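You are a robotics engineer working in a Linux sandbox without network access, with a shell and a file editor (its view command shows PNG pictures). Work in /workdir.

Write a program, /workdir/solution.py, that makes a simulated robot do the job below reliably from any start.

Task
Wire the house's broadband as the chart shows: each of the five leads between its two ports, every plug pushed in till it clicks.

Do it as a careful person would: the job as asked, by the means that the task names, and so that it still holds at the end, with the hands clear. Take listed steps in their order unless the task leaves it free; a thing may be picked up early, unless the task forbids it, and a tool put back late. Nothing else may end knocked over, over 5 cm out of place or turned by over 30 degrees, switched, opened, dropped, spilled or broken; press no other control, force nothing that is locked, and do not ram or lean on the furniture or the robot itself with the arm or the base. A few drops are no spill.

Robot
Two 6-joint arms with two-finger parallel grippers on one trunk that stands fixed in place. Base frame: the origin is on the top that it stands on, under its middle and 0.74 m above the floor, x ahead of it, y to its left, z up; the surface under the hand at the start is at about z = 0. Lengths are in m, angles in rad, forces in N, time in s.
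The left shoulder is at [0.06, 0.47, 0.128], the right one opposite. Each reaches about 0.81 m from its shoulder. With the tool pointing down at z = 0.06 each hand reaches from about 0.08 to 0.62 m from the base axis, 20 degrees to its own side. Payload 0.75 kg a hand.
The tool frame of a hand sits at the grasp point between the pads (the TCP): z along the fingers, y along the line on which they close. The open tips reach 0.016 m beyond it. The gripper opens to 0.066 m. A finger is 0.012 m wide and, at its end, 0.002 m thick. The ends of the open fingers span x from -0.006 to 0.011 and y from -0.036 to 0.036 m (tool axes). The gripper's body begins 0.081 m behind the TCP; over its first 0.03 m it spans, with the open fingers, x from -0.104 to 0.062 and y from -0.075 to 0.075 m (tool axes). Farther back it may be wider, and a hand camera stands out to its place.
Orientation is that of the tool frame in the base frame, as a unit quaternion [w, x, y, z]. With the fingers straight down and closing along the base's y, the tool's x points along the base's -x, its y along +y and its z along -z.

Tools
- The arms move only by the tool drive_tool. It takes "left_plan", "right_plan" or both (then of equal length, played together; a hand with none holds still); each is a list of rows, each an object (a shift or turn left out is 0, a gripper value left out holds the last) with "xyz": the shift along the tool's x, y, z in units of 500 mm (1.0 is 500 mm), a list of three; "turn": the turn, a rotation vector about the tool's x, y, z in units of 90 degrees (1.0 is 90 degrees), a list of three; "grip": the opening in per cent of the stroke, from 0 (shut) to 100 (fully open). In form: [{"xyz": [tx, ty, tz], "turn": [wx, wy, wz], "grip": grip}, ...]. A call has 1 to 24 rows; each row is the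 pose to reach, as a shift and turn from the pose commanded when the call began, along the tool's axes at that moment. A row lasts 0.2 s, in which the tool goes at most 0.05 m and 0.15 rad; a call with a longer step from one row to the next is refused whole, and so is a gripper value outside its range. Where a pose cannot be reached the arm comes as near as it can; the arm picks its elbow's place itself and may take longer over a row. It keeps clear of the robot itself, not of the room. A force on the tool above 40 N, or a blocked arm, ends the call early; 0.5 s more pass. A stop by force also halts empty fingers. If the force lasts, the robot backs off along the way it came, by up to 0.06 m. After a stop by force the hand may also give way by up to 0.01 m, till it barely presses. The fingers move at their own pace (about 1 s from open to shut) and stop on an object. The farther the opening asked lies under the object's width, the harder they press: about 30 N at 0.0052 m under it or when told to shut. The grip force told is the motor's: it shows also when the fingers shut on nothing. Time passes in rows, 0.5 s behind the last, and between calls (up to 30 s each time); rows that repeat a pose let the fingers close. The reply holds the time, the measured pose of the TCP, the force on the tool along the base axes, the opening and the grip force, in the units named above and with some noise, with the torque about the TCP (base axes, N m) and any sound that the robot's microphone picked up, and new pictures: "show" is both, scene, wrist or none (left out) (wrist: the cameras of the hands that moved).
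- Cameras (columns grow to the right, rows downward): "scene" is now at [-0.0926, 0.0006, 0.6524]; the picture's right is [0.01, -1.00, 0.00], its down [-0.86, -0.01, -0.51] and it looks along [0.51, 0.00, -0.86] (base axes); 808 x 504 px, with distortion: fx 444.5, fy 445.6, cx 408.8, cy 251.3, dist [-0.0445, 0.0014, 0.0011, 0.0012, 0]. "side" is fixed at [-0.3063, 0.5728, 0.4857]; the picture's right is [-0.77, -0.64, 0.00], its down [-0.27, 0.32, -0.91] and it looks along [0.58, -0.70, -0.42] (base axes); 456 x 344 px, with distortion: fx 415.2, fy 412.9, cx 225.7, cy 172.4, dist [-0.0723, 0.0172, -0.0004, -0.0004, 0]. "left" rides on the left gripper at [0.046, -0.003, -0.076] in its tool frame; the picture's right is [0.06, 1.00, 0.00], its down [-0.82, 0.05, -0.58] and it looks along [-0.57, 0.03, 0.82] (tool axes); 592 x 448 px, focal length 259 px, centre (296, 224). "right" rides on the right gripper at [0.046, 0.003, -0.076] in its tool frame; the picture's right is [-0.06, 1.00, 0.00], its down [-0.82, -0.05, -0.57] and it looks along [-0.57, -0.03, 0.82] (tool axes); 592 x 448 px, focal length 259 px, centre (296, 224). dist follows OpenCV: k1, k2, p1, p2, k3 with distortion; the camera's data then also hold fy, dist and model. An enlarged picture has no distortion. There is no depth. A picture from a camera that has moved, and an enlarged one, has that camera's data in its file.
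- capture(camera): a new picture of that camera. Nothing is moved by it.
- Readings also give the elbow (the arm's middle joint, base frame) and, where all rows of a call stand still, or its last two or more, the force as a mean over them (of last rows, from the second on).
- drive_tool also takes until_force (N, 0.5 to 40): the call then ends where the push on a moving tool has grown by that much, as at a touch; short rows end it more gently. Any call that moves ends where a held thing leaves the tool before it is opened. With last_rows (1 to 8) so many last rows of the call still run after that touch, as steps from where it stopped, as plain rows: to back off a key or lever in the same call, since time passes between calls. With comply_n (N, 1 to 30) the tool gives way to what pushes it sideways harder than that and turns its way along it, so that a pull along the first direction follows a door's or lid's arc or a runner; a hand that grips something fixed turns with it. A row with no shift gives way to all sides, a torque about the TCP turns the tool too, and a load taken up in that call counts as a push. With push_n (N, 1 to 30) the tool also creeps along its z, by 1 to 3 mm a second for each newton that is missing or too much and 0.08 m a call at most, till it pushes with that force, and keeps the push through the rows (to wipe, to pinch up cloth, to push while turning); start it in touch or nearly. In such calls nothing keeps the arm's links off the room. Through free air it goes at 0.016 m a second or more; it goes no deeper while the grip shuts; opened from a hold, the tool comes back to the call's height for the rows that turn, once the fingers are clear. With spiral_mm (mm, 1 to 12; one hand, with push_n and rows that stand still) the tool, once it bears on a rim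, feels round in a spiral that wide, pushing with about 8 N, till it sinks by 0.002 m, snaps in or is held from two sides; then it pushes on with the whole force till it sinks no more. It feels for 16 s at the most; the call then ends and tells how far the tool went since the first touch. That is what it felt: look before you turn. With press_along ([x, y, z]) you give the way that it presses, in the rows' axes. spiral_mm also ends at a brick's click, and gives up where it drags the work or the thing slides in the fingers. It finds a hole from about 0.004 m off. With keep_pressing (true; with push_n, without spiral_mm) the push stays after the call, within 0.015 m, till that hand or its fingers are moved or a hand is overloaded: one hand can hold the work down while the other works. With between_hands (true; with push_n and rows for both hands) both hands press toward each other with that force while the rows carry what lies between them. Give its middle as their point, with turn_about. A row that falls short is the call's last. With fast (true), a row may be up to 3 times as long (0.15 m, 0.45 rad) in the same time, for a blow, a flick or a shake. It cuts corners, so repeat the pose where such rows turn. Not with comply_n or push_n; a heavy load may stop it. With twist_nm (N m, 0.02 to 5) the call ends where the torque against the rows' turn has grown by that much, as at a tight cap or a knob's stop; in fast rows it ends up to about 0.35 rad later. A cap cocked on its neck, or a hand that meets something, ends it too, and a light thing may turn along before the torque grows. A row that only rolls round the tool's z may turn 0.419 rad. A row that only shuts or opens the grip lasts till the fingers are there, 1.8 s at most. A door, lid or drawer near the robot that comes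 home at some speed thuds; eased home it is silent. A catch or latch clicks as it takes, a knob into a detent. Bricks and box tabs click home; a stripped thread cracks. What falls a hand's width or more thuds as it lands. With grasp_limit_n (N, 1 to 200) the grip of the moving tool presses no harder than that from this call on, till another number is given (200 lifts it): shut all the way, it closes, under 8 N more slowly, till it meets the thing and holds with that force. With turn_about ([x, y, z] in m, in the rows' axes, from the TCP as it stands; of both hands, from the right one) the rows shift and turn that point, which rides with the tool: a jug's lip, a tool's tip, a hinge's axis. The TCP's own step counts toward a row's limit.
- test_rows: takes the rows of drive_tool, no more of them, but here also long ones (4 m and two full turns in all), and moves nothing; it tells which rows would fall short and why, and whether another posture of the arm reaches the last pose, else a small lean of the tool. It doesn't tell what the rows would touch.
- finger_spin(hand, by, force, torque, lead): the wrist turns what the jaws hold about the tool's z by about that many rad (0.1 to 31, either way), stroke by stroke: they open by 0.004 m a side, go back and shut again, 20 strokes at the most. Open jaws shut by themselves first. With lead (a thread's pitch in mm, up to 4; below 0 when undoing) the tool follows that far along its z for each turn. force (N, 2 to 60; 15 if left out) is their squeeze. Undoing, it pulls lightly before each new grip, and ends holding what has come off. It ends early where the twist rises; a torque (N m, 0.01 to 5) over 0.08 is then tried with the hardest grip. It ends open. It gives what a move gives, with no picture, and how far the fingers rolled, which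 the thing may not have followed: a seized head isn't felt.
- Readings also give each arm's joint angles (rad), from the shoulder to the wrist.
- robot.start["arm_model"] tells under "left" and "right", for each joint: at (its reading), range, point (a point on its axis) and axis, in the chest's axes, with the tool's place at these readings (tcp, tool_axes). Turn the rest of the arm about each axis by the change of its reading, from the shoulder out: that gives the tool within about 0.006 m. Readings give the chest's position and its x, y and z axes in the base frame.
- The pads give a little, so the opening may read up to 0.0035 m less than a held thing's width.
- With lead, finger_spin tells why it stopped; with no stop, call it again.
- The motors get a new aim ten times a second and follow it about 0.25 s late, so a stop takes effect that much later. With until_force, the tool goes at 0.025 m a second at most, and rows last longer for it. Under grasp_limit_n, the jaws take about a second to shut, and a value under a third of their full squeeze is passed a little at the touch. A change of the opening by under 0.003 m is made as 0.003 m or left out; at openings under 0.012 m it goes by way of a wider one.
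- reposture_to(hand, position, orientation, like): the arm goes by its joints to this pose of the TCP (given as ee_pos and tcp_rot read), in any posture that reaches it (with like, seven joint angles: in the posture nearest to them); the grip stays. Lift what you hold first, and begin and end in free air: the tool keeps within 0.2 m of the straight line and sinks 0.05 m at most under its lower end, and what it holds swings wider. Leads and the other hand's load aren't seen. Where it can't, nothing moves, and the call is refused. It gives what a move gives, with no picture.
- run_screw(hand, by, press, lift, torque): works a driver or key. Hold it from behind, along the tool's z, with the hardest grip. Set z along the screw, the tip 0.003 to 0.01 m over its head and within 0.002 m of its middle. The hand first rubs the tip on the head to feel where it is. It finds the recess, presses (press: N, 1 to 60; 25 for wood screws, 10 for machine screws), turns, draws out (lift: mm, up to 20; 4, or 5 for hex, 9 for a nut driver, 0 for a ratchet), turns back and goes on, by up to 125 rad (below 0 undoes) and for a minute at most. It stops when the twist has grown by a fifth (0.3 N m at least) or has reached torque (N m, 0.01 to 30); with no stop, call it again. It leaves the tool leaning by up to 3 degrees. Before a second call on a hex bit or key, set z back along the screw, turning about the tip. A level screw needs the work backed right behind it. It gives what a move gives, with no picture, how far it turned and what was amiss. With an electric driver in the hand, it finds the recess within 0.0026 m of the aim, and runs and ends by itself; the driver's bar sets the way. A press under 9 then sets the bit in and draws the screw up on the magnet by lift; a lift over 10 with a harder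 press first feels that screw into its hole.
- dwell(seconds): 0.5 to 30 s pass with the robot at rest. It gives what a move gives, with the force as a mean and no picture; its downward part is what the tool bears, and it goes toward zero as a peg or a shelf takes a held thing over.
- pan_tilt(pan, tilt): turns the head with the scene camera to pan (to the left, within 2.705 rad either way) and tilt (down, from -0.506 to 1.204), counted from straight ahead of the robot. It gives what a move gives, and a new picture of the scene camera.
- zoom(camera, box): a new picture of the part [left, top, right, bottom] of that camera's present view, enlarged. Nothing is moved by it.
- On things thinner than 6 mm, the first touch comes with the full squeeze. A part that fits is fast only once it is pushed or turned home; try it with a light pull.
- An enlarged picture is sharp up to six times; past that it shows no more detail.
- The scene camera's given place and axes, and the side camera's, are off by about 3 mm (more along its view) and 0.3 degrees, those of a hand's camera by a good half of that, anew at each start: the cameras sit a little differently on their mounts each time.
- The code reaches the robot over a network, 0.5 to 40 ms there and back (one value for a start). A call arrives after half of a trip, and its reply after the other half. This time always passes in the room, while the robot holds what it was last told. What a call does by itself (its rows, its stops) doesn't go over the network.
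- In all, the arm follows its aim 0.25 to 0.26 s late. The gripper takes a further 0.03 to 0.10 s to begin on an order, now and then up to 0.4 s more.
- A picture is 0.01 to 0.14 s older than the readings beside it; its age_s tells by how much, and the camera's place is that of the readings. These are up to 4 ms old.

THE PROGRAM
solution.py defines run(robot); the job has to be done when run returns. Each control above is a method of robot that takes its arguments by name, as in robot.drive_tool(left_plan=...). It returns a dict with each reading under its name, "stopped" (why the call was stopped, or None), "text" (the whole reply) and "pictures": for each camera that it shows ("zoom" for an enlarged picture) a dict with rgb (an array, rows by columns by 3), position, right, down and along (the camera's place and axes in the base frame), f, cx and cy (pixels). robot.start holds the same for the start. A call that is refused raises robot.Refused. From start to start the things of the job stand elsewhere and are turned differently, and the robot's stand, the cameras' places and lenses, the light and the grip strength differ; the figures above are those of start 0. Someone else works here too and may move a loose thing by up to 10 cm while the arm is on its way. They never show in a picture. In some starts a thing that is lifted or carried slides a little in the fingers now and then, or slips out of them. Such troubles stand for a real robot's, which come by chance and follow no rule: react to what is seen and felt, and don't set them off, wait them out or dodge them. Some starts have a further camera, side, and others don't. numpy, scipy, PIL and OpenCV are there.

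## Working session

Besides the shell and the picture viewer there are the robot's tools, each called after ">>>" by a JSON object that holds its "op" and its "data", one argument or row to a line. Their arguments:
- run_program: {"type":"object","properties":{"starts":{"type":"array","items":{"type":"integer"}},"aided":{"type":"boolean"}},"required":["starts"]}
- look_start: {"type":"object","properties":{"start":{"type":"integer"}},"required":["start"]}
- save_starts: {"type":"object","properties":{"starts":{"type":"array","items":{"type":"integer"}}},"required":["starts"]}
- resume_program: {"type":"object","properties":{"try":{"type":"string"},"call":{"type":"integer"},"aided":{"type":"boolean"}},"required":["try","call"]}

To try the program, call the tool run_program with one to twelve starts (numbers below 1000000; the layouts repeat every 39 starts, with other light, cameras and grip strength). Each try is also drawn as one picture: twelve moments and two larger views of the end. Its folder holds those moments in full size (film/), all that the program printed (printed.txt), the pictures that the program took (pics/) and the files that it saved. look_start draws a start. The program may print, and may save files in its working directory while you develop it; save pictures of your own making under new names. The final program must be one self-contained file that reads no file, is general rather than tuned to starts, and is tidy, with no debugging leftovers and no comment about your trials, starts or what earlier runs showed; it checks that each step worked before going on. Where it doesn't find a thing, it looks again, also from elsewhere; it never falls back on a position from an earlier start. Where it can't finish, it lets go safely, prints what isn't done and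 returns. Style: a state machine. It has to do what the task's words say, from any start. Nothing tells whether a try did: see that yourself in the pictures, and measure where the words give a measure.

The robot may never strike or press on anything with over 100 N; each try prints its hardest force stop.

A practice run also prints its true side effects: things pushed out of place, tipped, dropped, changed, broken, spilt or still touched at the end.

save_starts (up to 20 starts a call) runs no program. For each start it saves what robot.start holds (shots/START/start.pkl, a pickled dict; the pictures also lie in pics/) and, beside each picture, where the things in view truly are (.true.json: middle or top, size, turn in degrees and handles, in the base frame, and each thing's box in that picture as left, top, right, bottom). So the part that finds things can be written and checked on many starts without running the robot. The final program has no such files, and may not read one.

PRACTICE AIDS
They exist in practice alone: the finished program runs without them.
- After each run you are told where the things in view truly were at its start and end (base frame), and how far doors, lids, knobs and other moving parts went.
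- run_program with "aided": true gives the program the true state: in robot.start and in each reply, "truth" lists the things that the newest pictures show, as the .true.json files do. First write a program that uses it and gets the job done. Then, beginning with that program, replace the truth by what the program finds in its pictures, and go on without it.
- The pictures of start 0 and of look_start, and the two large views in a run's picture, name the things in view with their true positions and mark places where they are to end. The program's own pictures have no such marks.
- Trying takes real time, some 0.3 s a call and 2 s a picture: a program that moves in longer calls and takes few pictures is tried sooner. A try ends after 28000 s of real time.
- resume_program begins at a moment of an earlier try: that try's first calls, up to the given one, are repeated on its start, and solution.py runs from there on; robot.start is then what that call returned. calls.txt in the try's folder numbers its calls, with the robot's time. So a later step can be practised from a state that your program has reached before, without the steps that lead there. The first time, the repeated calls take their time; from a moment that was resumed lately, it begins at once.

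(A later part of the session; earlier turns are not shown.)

```bash
cd /workdir && cat src/c_plug.py; cat dev/tr.py dev/sum.py dev/sub.py dev/rs.py dev/t6.py; grep -n "def push_home" -A45 dev/src_old3/g_job.py
```

```text
# ------------------------------------------------------------------ the plugs
# A plug's frame: origin in the middle of the boot's front face, x to the tip, z on the contacts' side.

NOSE = np.array([[-2, -5.9, -4], [13, 5.9, 4]]) * MM
BOOT = np.array([[-24, -7, -6], [0, 7, 6]]) * MM
TAIL = np.array([[-60, -3.5, -3.5], [-24, 3.5, 3.5]]) * MM
TIP = pose((NOSE[1, 0], 0, 0))
CONTACTS = np.array([10.25, 0, 4.05]) * MM
CONTACT_YS = (np.arange(8) - 3.5) * 1.03 * MM
LYING_HEIGHT, CORD_RADIUS = BOOT[1, 2], 2.1 * MM
GRASPED = np.array([-10, 0, 0]) * MM  # where the fingers take it
BOOT_SIDE, BOOT_FRONT, BOOT_BACK, NOSE_SIDE, NOSE_TIP, SLEEVE, CONTACT_SIDE, CONTACT_END = range(8)

# Hues as log(red / green) and log(blue / green), less those of the table top.
HUES = {"grey": (-0.06, 0.13), "blue": (-0.45, 0.62), "green": (-0.60, -0.39),
        "yellow": (0.13, -1.05), "red": (1.0, 0.03)}


def hue_of(tones):
    return tones[..., [0, 2]] - tones[..., 1:2]


def likeness(tones, colour):
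    """From 0 to 1: how much these tones (logs less the table's) look like a lead's colour."""
    aim = np.array(HUES[colour], np.float32)
    size, hue = norm(aim), hue_of(tones)
    part = hue @ aim / size ** 2
    off = np.abs(hue @ (aim[::-1] * [1, -1]).astype(np.float32)) / size
    like = ((part - (0.5 if colour == "yellow" else 0.25)) / 0.3).clip(0, 1) * (2 - off / (0.05 + 0.13 * size)).clip(0, 1)
    if colour == "grey":
        like *= (3.2 - part).clip(0, 1) * ((tones[..., 1] + 1.3) / 0.3).clip(0, 1)
    return like


def behind(eye, points, box):
    """Which points this box hides from the eye."""
    rays = eye - points + 1e-9
    a, b = (box[0] - points) / rays, (box[1] - points) / rays
    leave = np.maximum(a, b).min(1)
    return (leave > np.minimum(a, b).max(1)) & (leave > 0.002)


def outline_box(edges, eye, box, radius, tags):
    """Adds the outline of a box with rounded edges; tags are for its long, front and back edges."""
    middle, half = box.mean(0), (box[1] - box[0]) / 2 - radius
    for axis, signs in itertools.product(range(3), itertools.product((-1, 1), repeat=2)):
        corner, along = np.insert(signs, axis, 0), np.eye(3)[axis]
        place = middle + corner * half
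        outward = unit(np.cross(along, eye - place))
        outward *= np.sign(outward @ corner)
        tag = tags[0] if axis == 0 else tags[1] if corner[0] > 0 else tags[2]
        if tag is not None and (outward * corner >= 0).all():
            place, span = place + radius * outward, 0.9 * half[axis] * along
            edges.line(place - span, place + span, outward, 14 if axis == 0 else 9, tag=tag)


def plug_edges(T, contacts=False):
    """The edges that a plug shows to a camera when its pose to the camera is T."""
    eye, edges = inv(T)[:3, 3], Edges()
    outline_box(edges, eye, BOOT, 1.7 * MM, (BOOT_SIDE, BOOT_FRONT, BOOT_BACK))
    outline_box(edges, eye, NOSE, 0.4 * MM, (NOSE_SIDE, NOSE_TIP, None))
    across = unit(np.cross([1, 0, 0], eye))
    for s in (-across, across):
        edges.line([-26 * MM, 0, 0] + 4.5 * MM * s, [-33 * MM, 0, 0] + 3.2 * MM * s, s, 6, tag=SLEEVE)
    if contacts:
        x, _, z = CONTACTS
        for y, s in itertools.product(CONTACT_YS, (-1, 1)):
            side, end = y + s * 0.335 * MM, x + s * 2.2 * MM
            edges.line((x - 1.5 * MM, side, z), (x + 1.5 * MM, side, z), (0, s, 0), 2, 1, 0.35 * MM, CONTACT_SIDE)
            edges.line((end, y - 1e-5, z), (end, y + 1e-5, z), (s, 0, 0), 1, 1, 0.6 * MM, CONTACT_END)
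    table = edges.table()
    points, on_boot = table[:, :3], table[:, 11] <= BOOT_BACK
    hidden = np.where(on_boot, behind(eye, points, NOSE.clip([0, -1, -1], 1)) | behind(eye, points, TAIL),
                      behind(eye, points, BOOT + [[-0.4 * MM], [0.4 * MM]]))
    return table[~hidden]


class Tones:
    """A picture as tones relative to the table top, smoothed to suit things at this distance."""

    def __init__(self, view, white, distance, hidden=None):
        self.view, self.hidden = view, hidden
        self.image = logs(blur(view.rgb, max(0.6, 0.35 * MM * view.f / distance))) - logs(white)

    def at(self, T, points, shifts=None):
        """Tones at a model's points, for each shift (camera's axes) if given, and whether they are in sight."""
        points = move(T, points).astype(np.float32)
        if shifts is not None:
            points = points + shifts.astype(np.float32)[:, None]
        pixels = self.view.pixels(points).astype(np.float32)
        usable = self.view.inside(pixels)
        if self.hidden is not None:
            usable &= sample(self.hidden, pixels) < 0.5
        return sample(self.image, pixels), usable


def plug_scores(tones, T, shifts, colour, gap=1.3 * MM):
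    """How well a plug of this colour shows at pose T, moved by each of the shifts: up to 1."""
    table = plug_edges(T)[::2]
    tag = table[:, 11]
    inner, usable = tones.at(T, table[:, :3] - gap * table[:, 6:9], shifts)
    outer, _ = tones.at(T, table[:, :3] + gap * table[:, 6:9], shifts)
    on_nose = np.isin(tag, (NOSE_SIDE, NOSE_TIP))
    fits = np.where(on_nose, np.maximum(likeness(inner, "grey"), 0.5 * (tag == NOSE_TIP)), likeness(inner, colour))
    step = inner - outer
    contrast = (norm(hue_of(step)) / np.where(on_nose, 0.12, 0.6 * norm(np.array(HUES[colour]))))
    contrast = np.maximum(contrast, np.abs(step[..., 1]) / (0.3 if colour == "grey" else 0.8)).clip(0, 1)
    score = (fits * (0.25 + 0.75 * contrast) * usable).mean(1)
    nose, _ = tones.at(T, grid([3.5 * MM, 6.5 * MM], [-2.5 * MM, 2.5 * MM], [3 * MM]), shifts)
    boot, _ = tones.at(T, grid(np.array([-20, -12, -4]) * MM, [-3.5 * MM, 3.5 * MM], [5 * MM]), shifts)
    paler = ((nose[..., 2].mean(1) - np.median(boot[..., 2], 1)) / (0.1 if colour == "blue" else 0.25)).clip(0, 1)
    return 0.6 * score + 0.2 * likeness(boot, colour).mean(1) + 0.2 * likeness(nose, "grey").mean(1) * paler


def find_contacts(view, T, reach, scales):
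    """Moves a plug's pose onto the stripes of its contacts: by up to reach along and across the plug,
    and nearer or farther by these scales. Gives that pose and the match, up to 1."""
    step, tones, best = 0.1 * MM, logs(view.rgb[..., 2]), (T, -1.0)
    xs, ys = np.arange(-36, 28) * step, np.arange(-54, 55) * step
    stripes = np.abs(ys[:, None] - CONTACT_YS).min(1) < 0.335 * MM
    pattern = -blur(np.outer(np.abs(xs) < 2.2 * MM, stripes), 1.5)
    along, across = (int(distance / step) for distance in reach)
    xs, ys = np.arange(-36 - along, 28 + along) * step, np.arange(-54 - across, 55 + across) * step
    for scale in scales:
        P = pose(move(T, CONTACTS) * (scale - 1)) @ T
        plane = sample(tones, view.pixels(move(P, CONTACTS + grid(xs, ys, [0])))).reshape(len(xs), len(ys))
        match = cv2.matchTemplate(plane - blur(plane, 8), pattern - blur(pattern, 8), cv2.TM_CCOEFF_NORMED)
        i, j = np.unravel_index(match.argmax(), match.shape)
        if match[i, j] > best[1]:
            best = P @ pose(((i - along) * step, (j - across) * step, 0)), float(match[i, j])
    return best


def best_poses(tones, poses, shifts, colour, count):
    """The best few (score, pose) among the poses moved by the shifts, no two of them alike."""
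    found = []
    for T in poses:
        scores = plug_scores(tones, T, shifts, colour)
        found.append((float(scores.max()), pose(shifts[scores.argmax()]) @ T))
    kept = []
    for score, T in sorted(found, key=lambda entry: -entry[0]):
        if all(norm(difference(T, other) * [1, 1, 1, 0.02, 0.02, 0.02]) > 2.5 * MM for _, other in kept):
            kept.append((score, T))
    return kept[:count]


def fit_plug(tones, T, spread, reach, scales, pitches, yaws):
    """Refines a plug's pose in a close picture; spread tells how far each coordinate may be off.
    It starts from where the contacts show, at each of these pitches and yaws (degrees) till the edges fit well.
    Gives the fit, and whether the contacts show."""
    view, prior = tones.view, (T, np.array(spread, float))
    anchored, match = find_contacts(view, T, reach, scales)
    if match < 0.55:
        return fit_edges(view, T, plug_edges, prior, np.array([1.8, 1.3, 0.9, 0.6]) * MM, tones.hidden), False
    best = None
    for pitch, yaw in sorted(grid(pitches, yaws).tolist(), key=lambda angles: norm(np.array(angles))):
        start = anchored @ pose(CONTACTS, (0, pitch * DEG, yaw * DEG)) @ pose(-CONTACTS)
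        fit = fit_edges(view, start, lambda P: plug_edges(P, True), prior, np.array([1.2, 0.8, 0.6, 0.4, 0.3]) * MM, tones.hidden)
        merit = fit.share() + 0.3 * fit.share(BOOT_SIDE, BOOT_FRONT) - 0.2 * difference(T, fit.T)[4] ** 2
        if best is None or merit > best[0]:
            best = merit, fit
        if merit > 1.2:
            break
    return best[1], True


def find_lying(tones, T, colour, reach):
    """Finds a plug on the table, within reach of the pose T. Gives its score, its fit and whether the contacts show."""
    across = np.arange(-reach, reach + MM, 1.3 * MM)
    shifts = grid(across, across, np.array([-0.3, 0, 0.3]) * reach) @ T[:3, :3].T
    poses = [T @ pose(turn=(0, 0, yaw)) for yaw in np.arange(-15, 16, 5) * DEG]
    score, T = best_poses(tones, poses, shifts, colour, 1)[0]
    spread = [5 * MM] * 3 + [5 * DEG, 5 * DEG, 6 * DEG]
    return score, *fit_plug(tones, T, spread, (4 * MM, 3 * MM), np.linspace(0.92, 1.08, 5), [-8, 0, 8], [-4, 0, 4])


def find_held(tones, T, colour):
    """Finds a plug between the fingers, where it may have slid and tipped from the pose T."""
    spread = [6 * MM, 2 * MM, 5 * MM, 1 * DEG, 10 * DEG, 1 * DEG]
    return fit_plug(tones, T, spread, (16 * MM, 2.5 * MM), np.linspace(0.88, 1.12, 7), range(-24, 25, 6), [0])


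def find_cord(tones, T, colour, reach):
    """Finds a cord that runs along the x of the pose T, within reach to the side; its width tells its distance.
    Gives its score and pose."""
    offsets, found = np.arange(-reach, reach, 0.5 * MM), []
    for yaw in np.arange(-30, 31, 5) * DEG:
        P, shifts = T @ pose(GRASPED, (0, 0, yaw)) @ pose(-GRASPED), offsets[:, None] * T[:3, 1]
        strips = (tones.at(P, grid(np.arange(-22, 4, 2), ys, [0]) * MM, shifts) for ys in ([-1.5, 0, 1.5], [-5, 5]))
        on, beside = ((likeness(strip, colour) * usable).mean(1) for strip, usable in strips)
        scores = ndimage.gaussian_filter1d(on - 0.4 * beside, 2) - 0.1 * (offsets / reach) ** 2 - 0.2 * yaw ** 2
        found.append((scores.max(), pose(shifts[scores.argmax()]) @ P))
    score, T = max(found, key=lambda entry: entry[0])
    for search in (2.2 * MM, 1.5 * MM):
        edges, across = Edges(), unit(np.cross([1, 0, 0], inv(T)[:3, 3]))
        for s in (-across, across):
            edges.line(2 * GRASPED + CORD_RADIUS * s, CORD_RADIUS * s, s, 20)
        table = edges.table()
        normal, sides, _, seen = find_edges(tones.view, T, table, search, tones.hidden)
        both = seen[:20] & seen[20:]
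        if both.sum() < 8:
            return 0, T
        expected, shown = (np.median(((pixels[20:] - pixels[:20]) * normal[20:]).sum(1)[both])
                           for pixels in (tones.view.pixels(move(T, table[:, :3])), sides))
        T = pose(move(T, GRASPED) * (np.clip(expected / shown, 0.8, 1.2) - 1)) @ T
    return score, T


def plug_mask(view, T):
    """What a plug at this pose hides in a picture."""
    mask = np.zeros((view.height, view.width), np.uint8)
    for box in (NOSE, BOOT):
        corners = view.pixels(move(T, grid(*(box + [[-0.3 * MM], [0.3 * MM]]).T)))
        cv2.fillConvexPoly(mask, cv2.convexHull(corners.round().astype(np.int32)), 1)
    return mask.astype(np.float32)
import pickle,time,re
np.set_printoptions(precision=2,suppress=True,linewidth=250)
LOG=open('log.txt','w');NS=[0];NOW=[0.]
def _f(a):
    if isinstance(a,np.ndarray) and a.shape==(6,): return '['+' '.join('%.1f'%v for v in np.r_[a[:3]*1000,a[3:]/DEG])+']'
    if isinstance(a,(float,np.floating)): return '%.3g'%a
    return str(a)
def trace(tag,*a,view=None,fits=(),survey=None,steps=(),**k):
    s=''
    if tag=='nudge':
        print('      %.1f nudge'%NOW[0],*['['+' '.join('%.1f'%v for v in x*1000)+']' for x in a],file=LOG,flush=True);return
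    if view is not None:
        im=np.ascontiguousarray(view.rgb[...,::-1].astype(np.uint8))
        for fit in fits:
            px=view.pixels(move(fit.T,fit.table[:,:3]))
            for p,v,g in zip(px,fit.visible,fit.agree):
                if abs(p).max()<5000: cv2.circle(im,(int(p[0]*8),int(p[1]*8)),8,(0,255,0) if g else (255,0,255) if v else (255,128,0),-1,cv2.LINE_AA,3)
        NS[0]+=1;s='s%03d'%NS[0];cv2.imwrite('%s_%s.jpg'%(s,tag),im,[1,80])
    if survey is not None:
        im=np.zeros(survey.places.shape,np.float32)
        for j,t in enumerate(survey.tones):
            m=sample(t.view.rgb,t.view.pixels(move(inv(t.view.T),survey.places)))
            use=(survey.source==j)|((survey.source<0)&t.view.inside(t.view.pixels(move(inv(t.view.T),survey.places))))
            im[use]=m[use]
        im=np.ascontiguousarray(im[::-1,::-1,::-1].astype(np.uint8))
        P=lambda p:(int((survey.ys[-1]-p[1])*1000),int((survey.xs[-1]-p[0])*1000))
        for c,ps in survey.plugs.items():
            for p in ps:
                cv2.line(im,P(move(p.T,[.013,0,0])),P(move(p.T,[.03,0,0])),(255,0,255),1);cv2.putText(im,'%d'%(p.score*100),P(move(p.T,[.04,0,0])),0,.35,(0,0,0),1)
        for t in steps[:14]:
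            if t.behind: cv2.circle(im,P(t.spot[:3,3]),2,(255,255,255),-1)
        NS[0]+=1;s='s%03d'%NS[0];cv2.imwrite('%s_%s.jpg'%(s,tag),im[90:,60:-60],[1,85])
        a=[' | '.join('%s>%s %s %.1f'%(t.colour[:4],t.port,'' if t.to_port else '*%d'%(t.behind*1000),t.cost) for t in steps[:12])]
    print(('' if tag in('state','step','trouble') else '   ')+'%.1f'%NOW[0],tag,*map(_f,a),s,file=LOG,flush=True)
_note=Arm.note
def _n(self,reply):
    _note(self,reply);NOW[0]=reply['time_s']
    for l in reply['text'].split('\n'):
        if not re.match(r'(left_|right_|time_s|chest|head p|left joints|right joints|stops so|stopped in|$)',l) and NOW[0]>0: trace('text',l[:200])
Arm.note=_n
_go=Arm.go
def _g(self,*t,**k):
    q0=self.q;r=_go(self,*t,**k);c=self.chain
    q=c.inverse(self.read,self.q);qt=c.inverse(self.as_read(t[-1]),self.q);qa=c.inverse(self.aim,self.q)
    if q is not None and qt is not None and qa is not None:
        F=lambda x:'['+' '.join('%.0f'%v for v in x*1000)+']'
        print('      %.1f go'%NOW[0],self.side[0],'moved',F(q-q0),'err',F(q-qt),'lead',F(qa-q),'tcp',F((self.tool-t[-1])[:3,3]),'q',np.round(q,2),file=LOG,flush=True)
    return r
Arm.go=_g

def _dump(name):
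    f=globals()[name]
    def g(tones,*a):
        v=tones.view
        pickle.dump(dict(name=name,png=cv2.imencode('.png',v.rgb.astype(np.uint8))[1],f=v.f,centre=v.centre,T=v.T,hidden=None if tones.hidden is None else cv2.imencode('.png',tones.hidden.astype(np.uint8))[1],white=WH[0],args=a),open('s%03d.pkl'%(NS[0]+1),'wb'))
        return f(tones,*a)
    globals()[name]=g
WH=[0];_ti=Tones.__init__
def _t(self,view,white,*a): WH[0]=white;_ti(self,view,white,*a)
Tones.__init__=_t
for n in ('find_lying','find_held','find_cord'): _dump(n)
_ns=Planner.next_step
def _x(self,table):
    pickle.dump(dict(views=[dict(png=cv2.imencode('.png',t.view.rgb.astype(np.uint8))[1],f=t.view.f,centre=t.view.centre,T=t.view.T) for t in table.tones],board=self.board,chart=self.chart,wired=self.wired,tried=self.tried,cal=[(a.offset,a.twist) for a in self.arms]),open('s%03d.pkl'%(NS[0]+1),'wb'))
    return _ns(self,table)
Planner.next_step=_x
import sys,glob,re,os,collections
for run in sorted(glob.glob(f'/workdir/runs/{sys.argv[1]}_*'),key=lambda r:int(r.split('start')[-1])):
    L=open(run+'/log.txt').read().split('\n');out=[];cur=None
    for l in L:
        m=re.match(r'([\d.]+) step (\w+) (.*) (left|right) (\w+) ?(\S*)',l)
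        if m: cur=[f"{float(m[1]):.0f}:{m[2][:3]}>{m[3].replace(' ','').replace('ROOM','R').replace('LAN','L')}{m[4][0]}"+('*%d'%(1000*float(m[6] or 0)) if m[5]=='True' else '')];out.append(cur)
        elif cur is None:
            if 'trouble' in l: out.append([l])
        elif ' try [' in l: cur.append('t')
        elif re.search(r' in [\d.]+ \[',l): cur.append('i')
        elif ' push ' in l: cur.append('p')
        elif ' relaxed ' in l and 'True' in l: cur.append('P')
        elif 'trouble' in l: cur.append(' !'+l.split()[2]+':'+' '.join(l.split()[3:])[-22:]+'!')
        elif 'stopped stopped' in l and 'sank' not in l: cur.append('S')
    n=sum('P' in c for c in out)
    print(run.split('_')[-1],n,'of',len(out),'|',' '.join(c[0]+'='+''.join(c[1:]) for c in out if len(sys.argv)>2 or not re.fullmatch('ti+p*P',''.join(c[1:]))))
def sub(f,a,b):
    f={'a':'a_geom','b':'b_board','c':'c_plug','s':'d_survey','e':'e_arm','j':'f_job','p':'f_plan','g':'g_job'}.get(f,f)
    f=f if '/' in f else f'/workdir/src/{f}.py'
    s=open(f).read();assert s.count(a)==1,(f,a,s.count(a));open(f,'w').write(s.replace(a,b))
def rep(f,start,end,new):
    f={'a':'a_geom','b':'b_board','c':'c_plug','s':'d_survey','e':'e_arm','p':'f_plan','g':'g_job'}.get(f,f);f=f'/workdir/src/{f}.py'
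    s=open(f).read();assert s.count(start)==1,(start,s.count(start));a=s.index(start);b=s.index(end,a+len(start)) if end else len(s);open(f,'w').write(s[:a]+new+s[b:])
import pickle,os,types
np.set_printoptions(precision=1,suppress=True,linewidth=200)
def trace(*a,**k): pass
def resume(robot,side=None):
    s=dict(robot.start)
    side=side or min(('left','right'),key=lambda k:s[k+'_gripper_width'])
    s['arm_model']=MODEL;s['pictures']=robot.capture(camera=side)['pictures']
    arm=Arm(types.SimpleNamespace(start=s),side);arm.robot=robot
    return arm
MODEL={'left': {'at': [1.07163, 0.45396, 0.0, 0.7491, -0.00017, 1.95774, 1.06605], 'range': [[-3.05433, 3.05433], [-1.81514, 1.22173], [0.0, 0.0], [0.03491, 3.10669], [-3.05433, 3.05433], [-1.8326, 2.19911], [-3.05433, 3.05433]], 'point': [[0.06, 0.47, -0.048], [0.06, 0.47, 0.0], [0.06, 0.47, 0.0], [0.1486, 0.3075, 0.2435], [0.2379, 0.1437, 0.3155], [0.2826, 0.0618, 0.3514], [0.2817, 0.0635, 0.2467]], 'axis': [[0.0, 0.0, -1.0], [0.878, 0.4787, 0.0], [0.0, 0.0, 0.0], [0.878, 0.4787, 0.0], [-0.4467, 0.8192, -0.3596], [0.8779, 0.4788, 0.0002], [0.009, -0.0168, 0.9998]], 'slides': [False, False, False, False, False, False, False], 'tcp': [0.2809, 0.0651, 0.1517], 'tool_axes': [[-1.0, 0.0046, 0.0083], [0.0048, 0.9998, 0.0168], [-0.0082, 0.0168, -0.9998]]}, 'right': {'at': [0.68399, 0.02566, 0.0, 1.43204, -0.00017, 1.6989, 0.6805], 'range': [[-3.05433, 3.05433], [-1.81514, 1.22173], [0.0, 0.0], [0.03491, 3.10669], [-3.05433, 3.05433], [-1.8326, 2.19911], [-3.05433, 3.05433]], 'point': [[0.06, -0.47, -0.048], [0.06, -0.47, 0.0], [0.06, -0.47, 0.0], [0.1121, -0.4275, 0.2984], [0.2661, -0.3019, 0.321], [0.3431, -0.2391, 0.3322], [0.3419, -0.2402, 0.2275]], 'axis': [[0.0, 0.0, 1.0], [-0.6319, 0.775, 0.0], [0.0, 0.0, 0.0], [-0.6319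, 0.775, 0.0], [0.7701, 0.6279, 0.1127], [-0.6319, 0.775, -0.0002], [-0.0116, -0.0097, -0.9999]], 'slides': [False, False, False, False, False, False, False], 'tcp': [0.3409, -0.2411, 0.1325], 'tool_axes': [[-0.9999, -0.0027, 0.0108], [-0.0028, 1.0, -0.0097], [-0.0108, -0.0097, -0.9999]]}}
def run(robot):
    arm=resume(robot);tip=inv(grasp_pose(30*DEG))@TIP;p=tip[:3,3];T0=arm.tool;X=np.array([1.,0,0])
    def err(): return np.r_[(move(arm.tool,p)-move(T0,p))*1000,rotvec(arm.tool[:3,:3]@T0[:3,:3].T)/DEG]
    def at(x,y=0,z=0): return pose(np.array([x,y,z])*MM)@T0
    def out():
        for f in (3,7,11,15,18,20):
            arm.go(at(err()[0]-1.5),pace=0.0015,push=(p,-f*X))
            if err()[0]<3: break
        print('  out',f,err()[:3]);arm.go(at(0),pace=0.0015);arm.clicked=False
    for name,d in (('plain',0),('d.4',.4),('d.8',.8),('plain',0)):
      try:
        L=[]
        for f in (5,9,11,13,15,17,19,21):
            x=err()[0]+(3 if f==5 else .7)
            arm.go(*([at(x,d),at(x,0,d),at(x,-d),at(x,0,-d)] if d and f>5 else []),at(x),pace=0.0015,push=(p,f*X));L.append(round(err()[0],1))
            if arm.clicked: break
        print(name,f,arm.clicked,np.array(L),err(),arm.force)
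        arm.go(at(err()[0]-.5));print('  rest',err())
        out()
      except Stopped as e: print(name,f,str(e)[:80],err())
255:    def push_home(self):
256-        """Pushes harder and harder till the plug clicks."""
257-        arm, inward, tip = self.arm, self.board[:3, 0], (self.held @ TIP)[:3, 3]
258-        stopped = arm.go(pose(2 * MM * inward) @ arm.tool, pace=MM, push=(tip, 10 * inward))
259-        for force in (13, 16, 19, 22, 25, 27):
260-            if arm.clicked or stopped:
261-                break
262-            stopped = arm.push(tip, inward, force)
263-            trace("push", force, self.tip_error(), arm.force, arm.clicked)
264-        arm.relax()
265-        trace("relaxed", self.tip_error(), arm.force, arm.clicked)
266-        if not arm.clicked:
267-            return self.back_off
268-        self.plan.wired.add(self.step.port)
269-        return self.let_go
270-
271-    def back_off(self):
272-        arm, inward = self.arm, self.board[:3, 0]
273-        arm.go(pose(inward * (-0.022 - self.tip_error()[0])) @ arm.tool, pace=0.004)
274-        trace("back", self.tip_error())
275-        if self.attempts == 3:
276-            raise Trouble(f"the plug did not go into {self.step.port}")
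277-        self.sight(1.5 * MM, 16)
278-        return self.line_up
279-
280-    def let_go(self):
281-        arm = self.arm
282-        arm.grip(0.021)
283-        self.held = None
284-        arm.go(behind_tool(arm.tool, CLEAR_BY), pace=0.01)
285-        arm.park()
286-        return self.survey
287-
288-    def recover(self):
289-        """After a step that failed: draws back what the hand still holds, so that it can be laid down."""
290-        arm = self.arm
291-        arm.relax()
292-        if self.held is None or arm.width < 0.0015:
293-            return self.let_go
294-        back = min(-0.06 - move(inv(self.board), (arm.tool @ self.held)[:3, 3])[0], 0)
295-        arm.go(pose(self.board[:3, 0] * back) @ arm.tool, pace=0.01)
296-        return self.lay_down
297-
298-
299-def run(robot):
300-    Job(robot).run()
```

```bash
cd /workdir && grep -n "def push" -A22 dev/src_old3/e_arm.py; ls runs | tr '\n' ' '; for r in 046_start10 046_start15; do echo == $r; grep -E " (push|relaxed|stopped|pull|back|step) " runs/$r/log.txt | cut -c1-170 | head -70; done
```

```text
216:    def push(self, tip, direction, force):
217-        """Pushes the tip of a held thing this way, giving way to the sides."""
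218-        self.aim_lost = True
219-        return self.drive([self.aim] * 7, push_n=force, comply_n=1,
220-                          press_along=(self.tool[:3, :3].T @ direction).tolist(), turn_about=tip.tolist())
221-
222-    def park(self):
223-        """Goes up and aside, out of the head camera's view of the table."""
224-        self.go(above(self.tool, max(0.13 - self.tool[2, 3], 0)), pose((0.24, self.sign * 0.45, 0.22), tool_turn(0)))
225-        self.grip(OPEN)
226-        self.aim_lost = True  # the other arm's calls may set this one's aim anew
227-
228-    def look(self, at, zoom):
229-        """A picture of the hand's camera, enlarged about a point, with the mask of what the fingers hide."""
230-        size = np.array([self.wide.width, self.wide.height])
231-        half = size / (2 * zoom)
232-        middle = self.wide.pixels(move(inv(self.tool @ self.camera), at)).clip(half, size - half)
233-        box = np.r_[middle - half, middle + half].round().astype(int).tolist()
234-        view = View(self.robot.zoom(camera=self.side, box=box)["pictures"]["zoom"])
235-        view.T = self.true(view.T @ inv(self.mount)) @ self.camera
236-        hidden = np.zeros((view.height, view.width), np.uint8)
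237-        inner = self.width / 2 / MM + 0.2
238-        finger = np.array([[9, inner, 16.3], [-1.8, inner, 16.3], [-16.5, inner, -70], [-16.5, inner + 200, -70],
003_start0 004_start0 005_start0 006_start0 006_start6 007_start0 007_start1 007_start2 007_start6 008_start0 008_start6 009_start0 010_start0 011_start0 012_start1 012_start10 012_start3 012_start4 012_start5 012_start7 012_start8 012_start9 013_start0 013_start6 014_start0 015_start0 016_start0 017_start0 017_start3 017_start6 018_start0 019_start6 020_start0 021_start6 022_start0 023_start0 024_start0 025_start0 026_start0 027_start0 028_start0 028_start3 028_start6 029_start0 029_start5 030_start0 031_start0 032_start0 033_start0 034_start0 035_start1 035_start2 035_start3 035_start4 035_start5 035_start6 036_start1 037_start0 038_start1 038_start2 039_start1 039_start4 040_start4 041_start1 041_start3 041_start4 041_start5 041_start6 041_start7 042_start1 043_start10 043_start11 043_start3 043_start7 043_start8 043_start9 044_start10 045_start10 046_start10 046_start12 046_start13 046_start14 046_start15 046_start7 == 046_start10
25.9 step blue ROOM 1 right False 0 
   63.3 push 12 [6.4 0.4 -0.2 0.2 0.1 -0.1] [-11.5   0.9  -3.4] False False 
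   66.0 push 15 [6.5 0.4 -0.1 0.2 0.3 0.0] [-11.1   6.3  -8. ] False False 
   69.0 push 18 [8.9 0.4 -0.0 0.5 -0.1 0.2] [-11.7   7.9  -8. ] False False 
   72.0 stopped stopped in row 6 (right hand): the arm was blocked; the commanded pose is now the measured one 
   72.7 relaxed [11.9 -0.1 0.1 0.6 -0.0 0.0] [ 0.9  0.6 -4.4] True 
80.1 step blue LAN 3 left False 0 
   115.8 push 12 [10.2 0.1 -0.6 -0.2 0.2 0.0] [-12.6  -0.3  -4.8] False False 
   118.5 push 15 [11.0 -0.5 -0.7 -0.2 0.3 -0.2] [-13.9  -2.5  -4.7] False False 
   122.0 stopped stopped in row 9 (left hand): the arm was blocked; the commanded pose is now the measured one 
   122.8 relaxed [10.5 -0.1 -0.2 -0.1 0.3 -0.3] [ 1.6 -3.3 -1.3] False 
   125.9 pull 1 [10.4 0.3 0.3 -0.1 -0.2 -0.2] [ 6.4 -6.7 -7.8] 
   128.8 pull 3 [10.1 0.3 0.3 -0.2 -0.2 -0.1] [ 7.7 -6.7 -5.3] 
   131.9 pull 5 [9.7 0.4 0.4 -0.2 -0.2 0.1] [ 7.1 -2.9 -5.5] 
   134.8 pull 7 [5.3 -0.3 0.2 -0.2 0.2 0.5] [ 7.5 -2.  -3.1] 
   138.0 pull 10 [-35.2 -25.8 -4.1 -0.2 1.3 -3.5] [-0.4 -1.6 -3.1] 
   139.7 back [-22.2 -24.6 -5.3 -0.2 1.3 -3.4] 
   152.7 push 12 [10.7 -0.1 -0.7 0.0 0.1 0.1] [-9.7 -5.  -4.5] False False 
   155.6 push 15 [11.1 0.0 -0.3 -0.1 0.2 -0.3] [-12.5  -2.8  -6.6] False False 
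   158.8 stopped stopped in row 7 (left hand): the arm was blocked; the commanded pose is now the measured one 
   159.6 relaxed [14.9 -0.4 0.2 0.0 -0.0 -1.2] [ 2.1 -3.2 -0.9] True 
167.5 step red ROOM 4 right False 0 
   204.9 push 12 [7.3 0.2 -0.4 -0.1 0.3 0.2] [-6.4  4.2 -9.9] False False 
   207.9 push 15 [8.1 0.2 -0.2 -0.0 0.1 0.1] [-12.1   3.1  -7.1] False False 
   210.6 push 18 [8.6 0.2 -0.2 -0.0 0.1 0.1] [-14.5   3.4  -7. ] False False 
   213.3 push 21 [9.5 0.4 -0.2 0.0 -0.0 0.3] [-12.    5.7 -12.1] False False 
   216.2 push 24 [12.1 0.3 -0.3 0.0 -0.0 0.2] [-14.8   9.8  -9. ] False True 
   217.1 relaxed [12.6 -0.2 -0.2 0.2 -0.0 0.0] [ 3.4  1.5 -6.5] True 
223.8 step red LAN 2 right True 0.065 
258.6 step red LAN 2 left False 0 
   297.5 push 12 [9.5 -0.3 -0.5 -0.2 -0.0 -0.3] [-7.1 -6.1 -7.2] False False 
   300.4 push 15 [10.8 -0.2 -0.1 -0.4 0.2 -0.4] [-11.2  -2.1 -12.8] False False 
   303.6 stopped stopped in row 7 (left hand): the arm was blocked; the commanded pose is now the measured one 
   304.4 relaxed [14.3 -0.4 -0.0 -0.3 -0.0 -1.3] [ 1.6 -1.9 -0.7] True 
312.1 step yellow LAN 4 right False 0 
   347.4 push 12 [7.3 -0.0 -0.9 -0.0 0.1 0.1] [-10.6   3.6  -3.3] False False 
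   352.0 stopped stopped in row 16 (right hand): the arm was blocked; the commanded pose is now the measured one 
   352.8 relaxed [12.3 -0.0 -0.9 0.1 0.1 1.4] [ 2.3  3.1 -2.8] True 
360.8 step yellow ROOM 3 right False 0 
   396.4 push 12 [8.6 0.2 -0.5 0.2 0.0 -0.1] [-7.7  2.4 -7.9] False False 
   399.1 push 15 [9.3 0.1 -0.4 0.1 0.0 0.1] [-13.2   2.8  -6.8] False False 
   401.9 push 18 [11.4 0.1 -0.6 0.2 -0.1 0.2] [-9.5  8.3 -9.5] False False 
   404.6 push 21 [13.2 0.2 0.1 0.4 0.0 -0.0] [-14.4   4.6 -14.8] False True 
   405.4 relaxed [13.6 -0.3 0.1 0.4 0.0 -0.0] [ 3.   1.2 -7. ] True 
412.4 step green ROOM 2 right False 0 
   451.6 push 12 [8.0 0.4 -0.1 0.2 0.1 0.0] [-11.2   1.2  -3.7] False False 
   454.4 push 15 [8.1 0.2 0.0 -0.1 0.2 0.1] [-12.2   5.6  -7. ] False False 
   457.1 push 18 [8.2 0.4 0.0 -0.1 0.2 0.2] [-17.8   1.5  -4.6] False False 
   459.8 push 21 [11.1 0.3 0.1 0.1 -0.0 0.4] [-14.    6.8  -6. ] False True 
   460.7 relaxed [11.6 -0.3 0.1 -0.0 -0.0 0.2] [ 3.   2.1 -4. ] True 
468.1 step green LAN 1 left False 0 
   507.8 push 12 [9.4 -0.5 -0.4 -0.1 0.1 -0.3] [-9.7 -3.2 -9.2] False False 
   510.8 push 15 [11.0 -0.4 -0.4 -0.0 0.1 0.1] [-11.3  -2.9  -6.6] False False 
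   513.7 push 18 [14.0 -0.4 -0.4 -0.2 -0.1 -0.2] [-12.   -5.7  -8. ] False True 
   514.5 relaxed [13.3 -0.5 -0.1 -0.2 -0.2 -0.2] [ 0.7  0.2 -2.6] True 
522.1 step grey WAN left False 0 
   557.0 push 12 [9.1 -0.2 -0.4 -0.2 0.0 0.0] [-11.5  -0.3  -3.6] False False 
   559.7 push 15 [11.8 0.0 0.9 -0.3 -0.0 -0.4] [ -9.8  -2.6 -15.2] False False 
   562.6 push 18 [14.1 -0.4 0.6 -0.4 -0.1 -0.0] [-14.7  -4.8  -3.8] False True 
   563.4 relaxed [13.6 -0.2 0.6 -0.4 -0.1 0.1] [-0.3  0.1 -1.3] True 
570.8 step grey LINE left False 0 
   605.9 push 12 [9.8 -0.5 -0.1 -0.1 -0.0 -0.2] [-5.7 -3.9 -8.5] False False 
   608.6 push 15 [12.4 -0.3 0.3 -0.4 -0.3 -0.1] [-10.   -2.4  -8.7] False True 
   609.4 relaxed [12.1 -0.3 0.3 -0.5 -0.2 -0.2] [-0.1 -1.4  0. ] True 
== 046_start15
26.8 step red ROOM 4 right False 0 
   64.5 push 12 [10.1 0.7 0.0 -0.1 0.1 0.3] [ -2.7   2.7 -11.4] False False 
   67.2 push 15 [11.3 0.9 0.5 -0.1 0.0 0.2] [ -5.8   3.1 -11.5] False True 
   68.0 relaxed [11.4 0.4 0.6 -0.0 -0.1 -0.0] [ 2.3  0.2 -6.3] True 
74.7 step red LAN 2 right False 0 
   111.3 push 12 [9.4 1.2 -0.3 0.0 0.3 0.6] [-10.9   2.1  -7.5] False False 
   116.3 stopped stopped in row 16 (right hand): the arm was blocked; the commanded pose is now the measured one 
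   117.1 relaxed [9.7 0.4 -0.3 -0.5 0.4 1.6] [ 1.5  1.  -2.5] False 
   120.6 pull 1 [9.5 -0.2 -0.1 0.1 -0.3 0.7] [ 5.9  2.7 -5.2] 
   123.7 pull 3 [9.4 -0.2 -0.1 0.1 0.0 0.3] [ 5.1  0.2 -8.1] 
   126.8 pull 5 [9.2 -0.4 -0.2 -0.2 -0.1 0.4] [ 9.6  3.8 -6.2] 
   129.9 pull 7 [-22.6 23.3 1.0 0.2 0.4 2.7] [-1.2 -0.3 -1.9] 
   131.1 back [-21.6 24.2 0.7 0.2 0.3 2.6] 
   145.3 push 12 [8.2 1.0 -0.3 -0.1 0.2 0.5] [-9.4  4.4 -4.3] False False 
   148.9 stopped stopped in row 9 (right hand): the arm was blocked; the commanded pose is now the measured one 
   149.6 relaxed [9.2 0.5 -0.1 0.0 0.2 1.7] [ 2.1  2.5 -3. ] False 
   153.1 pull 1 [8.9 0.3 -0.1 -0.0 0.1 0.4] [ 6.4  3.  -7.5] 
   156.3 pull 3 [7.5 -0.0 0.4 0.1 0.2 0.4] [ 8.1  6.2 -5.4] 
   159.4 pull 5 [-16.2 16.3 -2.6 0.1 0.6 2.3] [ 0.7  1.7 -2.4] 
   160.7 back [-22.0 16.4 -4.1 -0.2 0.6 2.2] 
   174.6 push 12 [10.3 1.0 -0.4 -0.0 0.0 0.3] [-8.   6.1 -5.3] False False 
   179.5 stopped stopped in row 16 (right hand): the arm was blocked; the commanded pose is now the measured one 
   180.2 relaxed [13.6 0.4 -0.3 0.1 0.4 1.6] [ 2.3  2.3 -2. ] True 
188.4 step blue LAN 3 right False 0 
   225.2 push 12 [8.2 0.7 0.2 0.2 0.0 0.5] [-8.7  3.8 -9.8] False False 
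   228.1 push 15 [8.4 0.5 0.5 0.1 0.0 0.3] [-11.8   2.8 -12. ] False False 
   232.0 stopped stopped in row 11 (right hand): the arm was blocked; the commanded pose is now the measured one 
   232.8 relaxed [9.0 0.2 0.5 0.0 0.3 1.3] [ 0.6 -0.3 -5.4] False 
   236.1 pull 1 [8.8 -0.3 0.8 0.0 -0.2 0.2] [ 10.1   7.3 -10. ] 
   239.2 pull 3 [8.8 -0.5 0.9 0.0 -0.4 0.2] [12.1  9.  -6. ] 
   242.3 pull 5 [8.4 -0.7 0.8 -0.1 -0.2 0.2] [11.6  3.7 -9. ] 
   245.5 pull 7 [-19.2 21.5 0.8 0.3 0.7 2.6] [-0.8  0.5 -2.2] 
   246.6 back [-19.3 21.5 1.0 0.6 0.6 2.3] 
   259.3 push 12 [8.5 0.6 -0.0 0.1 0.1 0.2] [-9.8  1.7 -6.3] False False 
   262.1 push 15 [9.3 1.0 -0.2 -0.0 0.2 0.2] [-10.3   8.7  -4. ] False False 
   265.2 stopped stopped in row 8 (right hand): the arm was blocked; the commanded pose is now the measured one 
   265.9 relaxed [10.2 0.5 0.1 0.2 0.3 1.6] [ 4.2  4.4 -3.1] False 
   269.4 pull 1 [10.3 0.2 0.2 0.1 -0.3 0.5] [11.3 10.7 -5.6] 
   272.6 pull 3 [10.1 -0.1 0.2 0.0 -0.3 0.3] [ 8.9  6.2 -4.3] 
   275.7 pull 5 [9.9 -0.1 0.2 0.0 0.1 0.3] [11.5  7.4 -7.8] 
   278.8 pull 7 [9.7 -0.1 0.1 0.2 0.2 0.3] [10.2 -0.7 -7.6] 
   281.9 pull 10 [-26.2 25.9 -2.6 0.1 1.3 3.0] [-1.3 -3.9 -3.7] 
   283.2 back [-24.4 25.9 -5.4 -0.0 1.8 2.8] 
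   296.6 push 12 [9.0 1.1 0.0 -0.2 0.0 0.3] [-7.2  8.1 -6.3] False False 
   299.3 push 15 [9.3 1.2 0.1 0.0 0.1 0.3] [-13.6   4.2  -4.1] False False 
   302.5 stopped stopped in row 7 (right hand): the arm was blocked; the commanded pose is now the measured one 
   303.2 relaxed [10.9 0.2 0.0 -0.4 0.0 1.3] [ 2.7  2.8 -2.2] False 
   306.5 pull 1 [10.8 0.1 0.0 0.1 -0.2 0.2] [ 8.8  8.3 -6.7] 
   309.7 pull 3 [10.6 -0.1 0.8 0.1 0.0 -0.1] [  8.9   2.9 -12.6] 
   312.8 pull 5 [10.5 0.1 1.0 0.2 0.0 0.3] [  9.    0.2 -13.3] 
   315.9 pull 7 [10.2 -0.1 1.1 0.1 -0.1 0.6] [ 15.6   5.  -11.7] 
   319.0 pull 10 [9.7 -0.6 1.1 -0.1 -0.5 0.1] [18.8  6.1 -4.5] 
   320.8 stopped stopped in row 7 (right hand): the force on the tool passed its limit at 41 N (the readings are from after the stop); the commanded pose is now the measu
320.8 trouble back_off the right arm stopped in row 7 (right hand): the force on the tool passed its limit at 41 N (the readings are from after the stop) 
   322.8 stopped stopped in row 4 (right hand): the force on the tool passed its limit at 46 N (the readings are from after the stop); the commanded pose is now the measu
322.8 trouble recover the right arm stopped in row 4 (right hand): the force on the tool passed its limit at 46 N (the readings are from after the stop) 
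331.6 step green ROOM 2 right False 0 
   371.7 push 12 [7.8 0.8 0.5 -0.1 0.1 0.3] [ -9.2   2.2 -12.1] False False 
   374.4 push 15 [9.0 1.0 0.5 0.1 0.2 0.4] [-11.    1.8  -9.5] False False 
   377.4 push 18 [9.2 1.1 0.6 0.1 0.2 0.3] [-12.8   4.7 -10.9] False False 
   380.1 push 21 [12.2 1.1 0.7 0.1 -0.3 0.8] [-10.8   5.7 -11.9] False True 
   380.9 relaxed [12.1 0.2 0.6 0.1 -0.3 0.8] [ 2.1  1.5 -3.2] True 
388.1 step green LAN 1 left False 0 
   427.9 push 12 [13.9 1.6 1.3 -0.0 0.0 -0.1] [-7.2 -6.8 -3.8] False True 
   428.7 relaxed [13.6 0.3 1.2 -0.1 0.0 0.0] [ 1.8 -3.6 -0.3] True 
436.7 step grey WAN left False 0 
   476.1 push 12 [9.3 1.7 0.1 0.2 0.2 0.1] [-9.8 -4.  -3.1] False False 
   478.8 push 15 [13.4 2.2 0.2 -0.2 -0.1 0.0] [ -9.1  -5.6 -12.1] False True 
   479.6 relaxed [13.3 0.5 0.2 -0.4 -0.3 -0.1] [ 2.2 -4.2  3.6] True 
487.4 step grey LINE left False 0 
```

```bash
cd /workdir && cat > dev/pp.py <<'EOF'
import sys,glob,re
for run in sorted(sum([glob.glob(f'/workdir/runs/{r}*') for r in sys.argv[1:]],[])):
    L=open(run+'/log.txt').read().split('\n');out=[];cur=None
    b=[l for l in L if ' board [' in l][0].split('board')[1]
    print(run.split('/')[-1],b)
    for l in L:
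        m=re.match(r'([\d.]+) step (\w+) (.*) (left|right) (\w+) ?(\S*)',l)
        if m: name=m[3].replace(' ','').replace('ROOM','R').replace('LAN','L')+m[4][0];cur=[]
        m=re.search(r' push ([\d.]+) \[(\S+) (\S+) (\S+) ',l)
        if m: cur.append(f'{m[1]}:{m[2]},{m[3]},{m[4]}')
        if 'stopped stopped' in l and cur is not None: cur.append('S')
        m=re.search(r' relaxed \[(\S+) (\S+) (\S+) .*(True|False)',l)
        if m: print('  ',name,' '.join(cur[-2:]),f'> {m[1]},{m[2]},{m[3]}',m[4][0]);cur=[]
EOF
python3 dev/pp.py 043_start10 043_start8 043_start9 046_start12 046_start13 046_start14; grep " board \[" runs/046_start15/log.txt runs/046_start10/log.txt
```

```text
043_start10  [0.43 0.06 0.05] 7.98e-05 
   R1r 16:8.0,0.6,-0.5 19:11.7,0.8,-0.2 > 12.1,0.3,-0.2 T
   L3l 22:11.5,-1.2,-0.7 S > 11.0,-0.9,-0.5 F
   L3l 22:12.1,-1.8,-0.4 S > 11.1,-1.4,0.4 F
   L3l 22:12.2,-1.6,-0.4 S > 11.6,-1.5,-0.1 F
   L3l 22:10.0,-0.9,-0.4 S > 12.2,-0.8,0.4 F
   L3l 22:12.0,-1.2,-0.5 S > 11.0,-0.8,-0.0 F
   R4r 13:10.5,0.1,-0.3 > 11.7,-0.1,-0.2 T
   L2l 16:10.2,-0.9,-0.5 19:14.6,-0.5,-0.2 > 13.9,-0.5,0.1 T
   L4r 16:8.6,0.7,-0.3 19:12.8,1.2,-0.3 > 13.2,0.5,-0.3 T
   R3r 13:9.0,-0.2,-0.3 16:12.4,0.2,-0.2 > 12.7,-0.1,-0.3 T
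   R2r 16:8.2,0.4,0.0 19:12.4,0.6,0.2 > 12.7,0.2,0.1 T
   L1l 13:13.2,-0.7,-0.7 > 12.9,-0.6,-0.5 T
   WANl 13:11.1,-0.6,-0.3 16:14.0,-0.8,-0.3 > 13.5,-0.6,0.0 T
   LINEl 13:13.5,-0.8,-0.1 > 13.2,-0.5,0.0 T
   L3l 22:12.6,-0.9,-0.5 S > 13.0,-0.6,0.2 F
043_start8  [0.48 0.01 0.05] -0.000642 
   R4r 13:13.3,0.5,-0.2 > 13.3,0.2,-0.1 T
   L2r 13:12.7,0.8,-0.6 16:14.7,1.1,-0.4 > 14.6,0.8,-0.2 T
   R1r 13:13.4,0.2,-0.3 > 13.4,-0.0,-0.2 T
   L3r 13:14.2,0.4,-0.7 > 14.2,0.1,-0.5 T
   L4r 13:14.0,0.3,-0.6 > 13.9,-0.0,-0.6 T
   R3r 13:12.5,0.5,-0.5 > 13.0,0.3,-0.6 T
   WANl 13:10.2,-0.6,-0.3 16:12.5,-0.7,-0.2 > 12.7,-0.4,0.0 T
   LINEl 13:13.5,0.1,-0.9 > 13.7,0.3,-0.9 T
   L1l 13:13.5,-0.4,-1.1 > 13.7,-0.0,-0.9 T
   R2r 16:9.6,0.2,-0.2 19:13.4,0.3,-0.5 > 13.5,-0.0,-0.3 T
043_start9  [0.38 0.06 0.05] 0.000412 
   L3l 13:12.0,-0.2,-0.6 16:13.9,-0.5,-0.6 > 13.8,-0.5,-0.3 T
   R1r 13:13.3,0.6,-0.1 > 13.2,0.1,-0.1 T
   R4r 13:13.7,0.4,-0.7 > 14.1,0.2,-0.8 T
   L2r 13:14.2,1.0,0.1 > 14.1,0.6,-0.2 T
   L4r 13:12.7,0.8,-0.2 > 13.6,0.1,-0.2 T
   R3r 13:12.6,0.6,0.2 > 13.1,0.3,-0.0 T
   R2r 13:13.8,0.3,0.1 > 13.8,0.0,0.1 T
   L1l 13:13.7,0.1,-0.4 > 13.8,0.1,-0.2 T
   LINEl 13:13.5,0.1,-0.3 > 13.4,0.1,-0.3 T
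   WANl 13:13.7,-0.1,-0.3 > 13.7,-0.1,-0.1 T
046_start12  [0.48 0.1  0.05] -0.00388 
   R4r 18:10.7,1.0,-1.8 21:12.7,1.2,-1.3 > 12.9,0.1,-0.9 T
   L2l 12:12.8,1.7,-0.1 > 13.0,0.7,-0.3 T
   L3l 12:9.2,1.3,-0.1 15:13.4,1.3,0.2 > 13.5,0.5,-0.2 T
   R1r 15:8.3,1.4,-0.9 S > 10.3,0.4,-0.7 F
   R1r 15:7.8,1.4,-0.7 S > 10.1,0.2,-0.6 F
   R1r 15:8.3,1.4,-0.6 S > 11.9,0.2,-0.8 T
   L4l 12:12.6,1.6,-0.2 > 12.6,0.3,-0.4 T
   R3r 18:9.8,1.4,-1.1 21:11.4,1.8,-1.4 > 11.5,0.2,-0.8 T
   R2r 18:10.6,1.3,-1.4 S > 12.8,0.1,-0.9 T
   L1l 18:9.8,1.9,0.4 21:13.3,2.2,0.3 > 13.8,0.9,-0.1 T
   WANl 15:12.4,1.4,-0.4 18:14.1,1.6,-0.4 > 14.1,0.6,-1.0 T
   LINEl 15:11.6,1.5,0.6 18:13.5,1.8,0.6 > 13.7,0.5,0.3 T
046_start13  [0.33 0.1  0.05] 0.000895 
   L3l 15:9.2,-0.8,-0.0 18:12.9,-0.3,-0.1 > 12.9,-0.2,-0.3 T
   R1r 12:10.3,0.2,-0.3 15:12.6,0.3,-0.5 > 12.5,0.0,-0.6 T
   L4r 12:9.5,0.1,0.0 S > 14.2,0.1,-0.5 T
   R3r 18:11.2,0.4,0.3 21:13.6,0.7,0.2 > 13.5,0.5,0.2 T
   R4r 15:10.0,0.5,-0.1 18:13.6,0.4,0.1 > 13.5,0.3,0.1 T
   L2l 12:9.8,-0.0,0.4 15:12.0,0.0,0.4 > 12.0,0.1,0.2 T
   R2r 12:13.1,0.4,-0.1 > 13.0,0.2,-0.1 T
   L1l 12:9.6,0.1,0.0 15:12.4,0.1,-0.2 > 12.4,0.3,-0.3 T
   LINEl 12:10.8,-0.1,0.2 > 10.8,-0.1,0.1 T
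   WANl 12:9.9,-0.2,0.2 15:12.3,-0.1,0.9 > 12.3,-0.0,0.8 T
046_start14  [0.33 0.05 0.05] 0.00271 
   R4r 15:10.9,-0.2,-0.1 18:14.1,-0.4,0.3 > 13.8,0.2,0.1 T
   L2l 15:9.8,0.5,-0.7 18:14.6,0.5,-0.4 > 13.9,-0.3,-0.0 T
   R2r 12:10.6,-0.4,-0.3 15:14.3,-0.6,0.1 > 14.0,0.0,-0.2 T
   L1l 12:12.4,0.2,0.0 15:14.5,0.2,0.1 > 14.0,-0.4,0.3 T
   LINEl 15:12.9,-0.0,0.6 18:14.7,0.1,0.5 > 14.3,-0.2,0.6 T
   WANl 12:9.7,0.0,0.1 15:13.5,0.0,0.5 > 13.1,-0.4,0.8 T
   L4r 12:13.3,-0.7,0.0 15:15.3,-1.1,-0.0 > 14.7,0.2,0.2 T
   R3r 15:11.3,-0.8,0.3 18:14.6,-0.7,0.2 > 14.6,0.0,0.3 T
   R1r 12:12.1,-0.6,0.1 15:14.7,-0.7,-0.2 > 14.6,-0.0,-0.1 T
   L3l 12:12.1,0.2,-0.6 15:16.1,0.5,-0.8 > 15.5,-0.3,-0.2 T
runs/046_start15/log.txt:   8.4 board [0.48 0.   0.05] -0.00177 
runs/046_start10/log.txt:   7.8 board [0.43 0.06 0.05] 0.000672 
```

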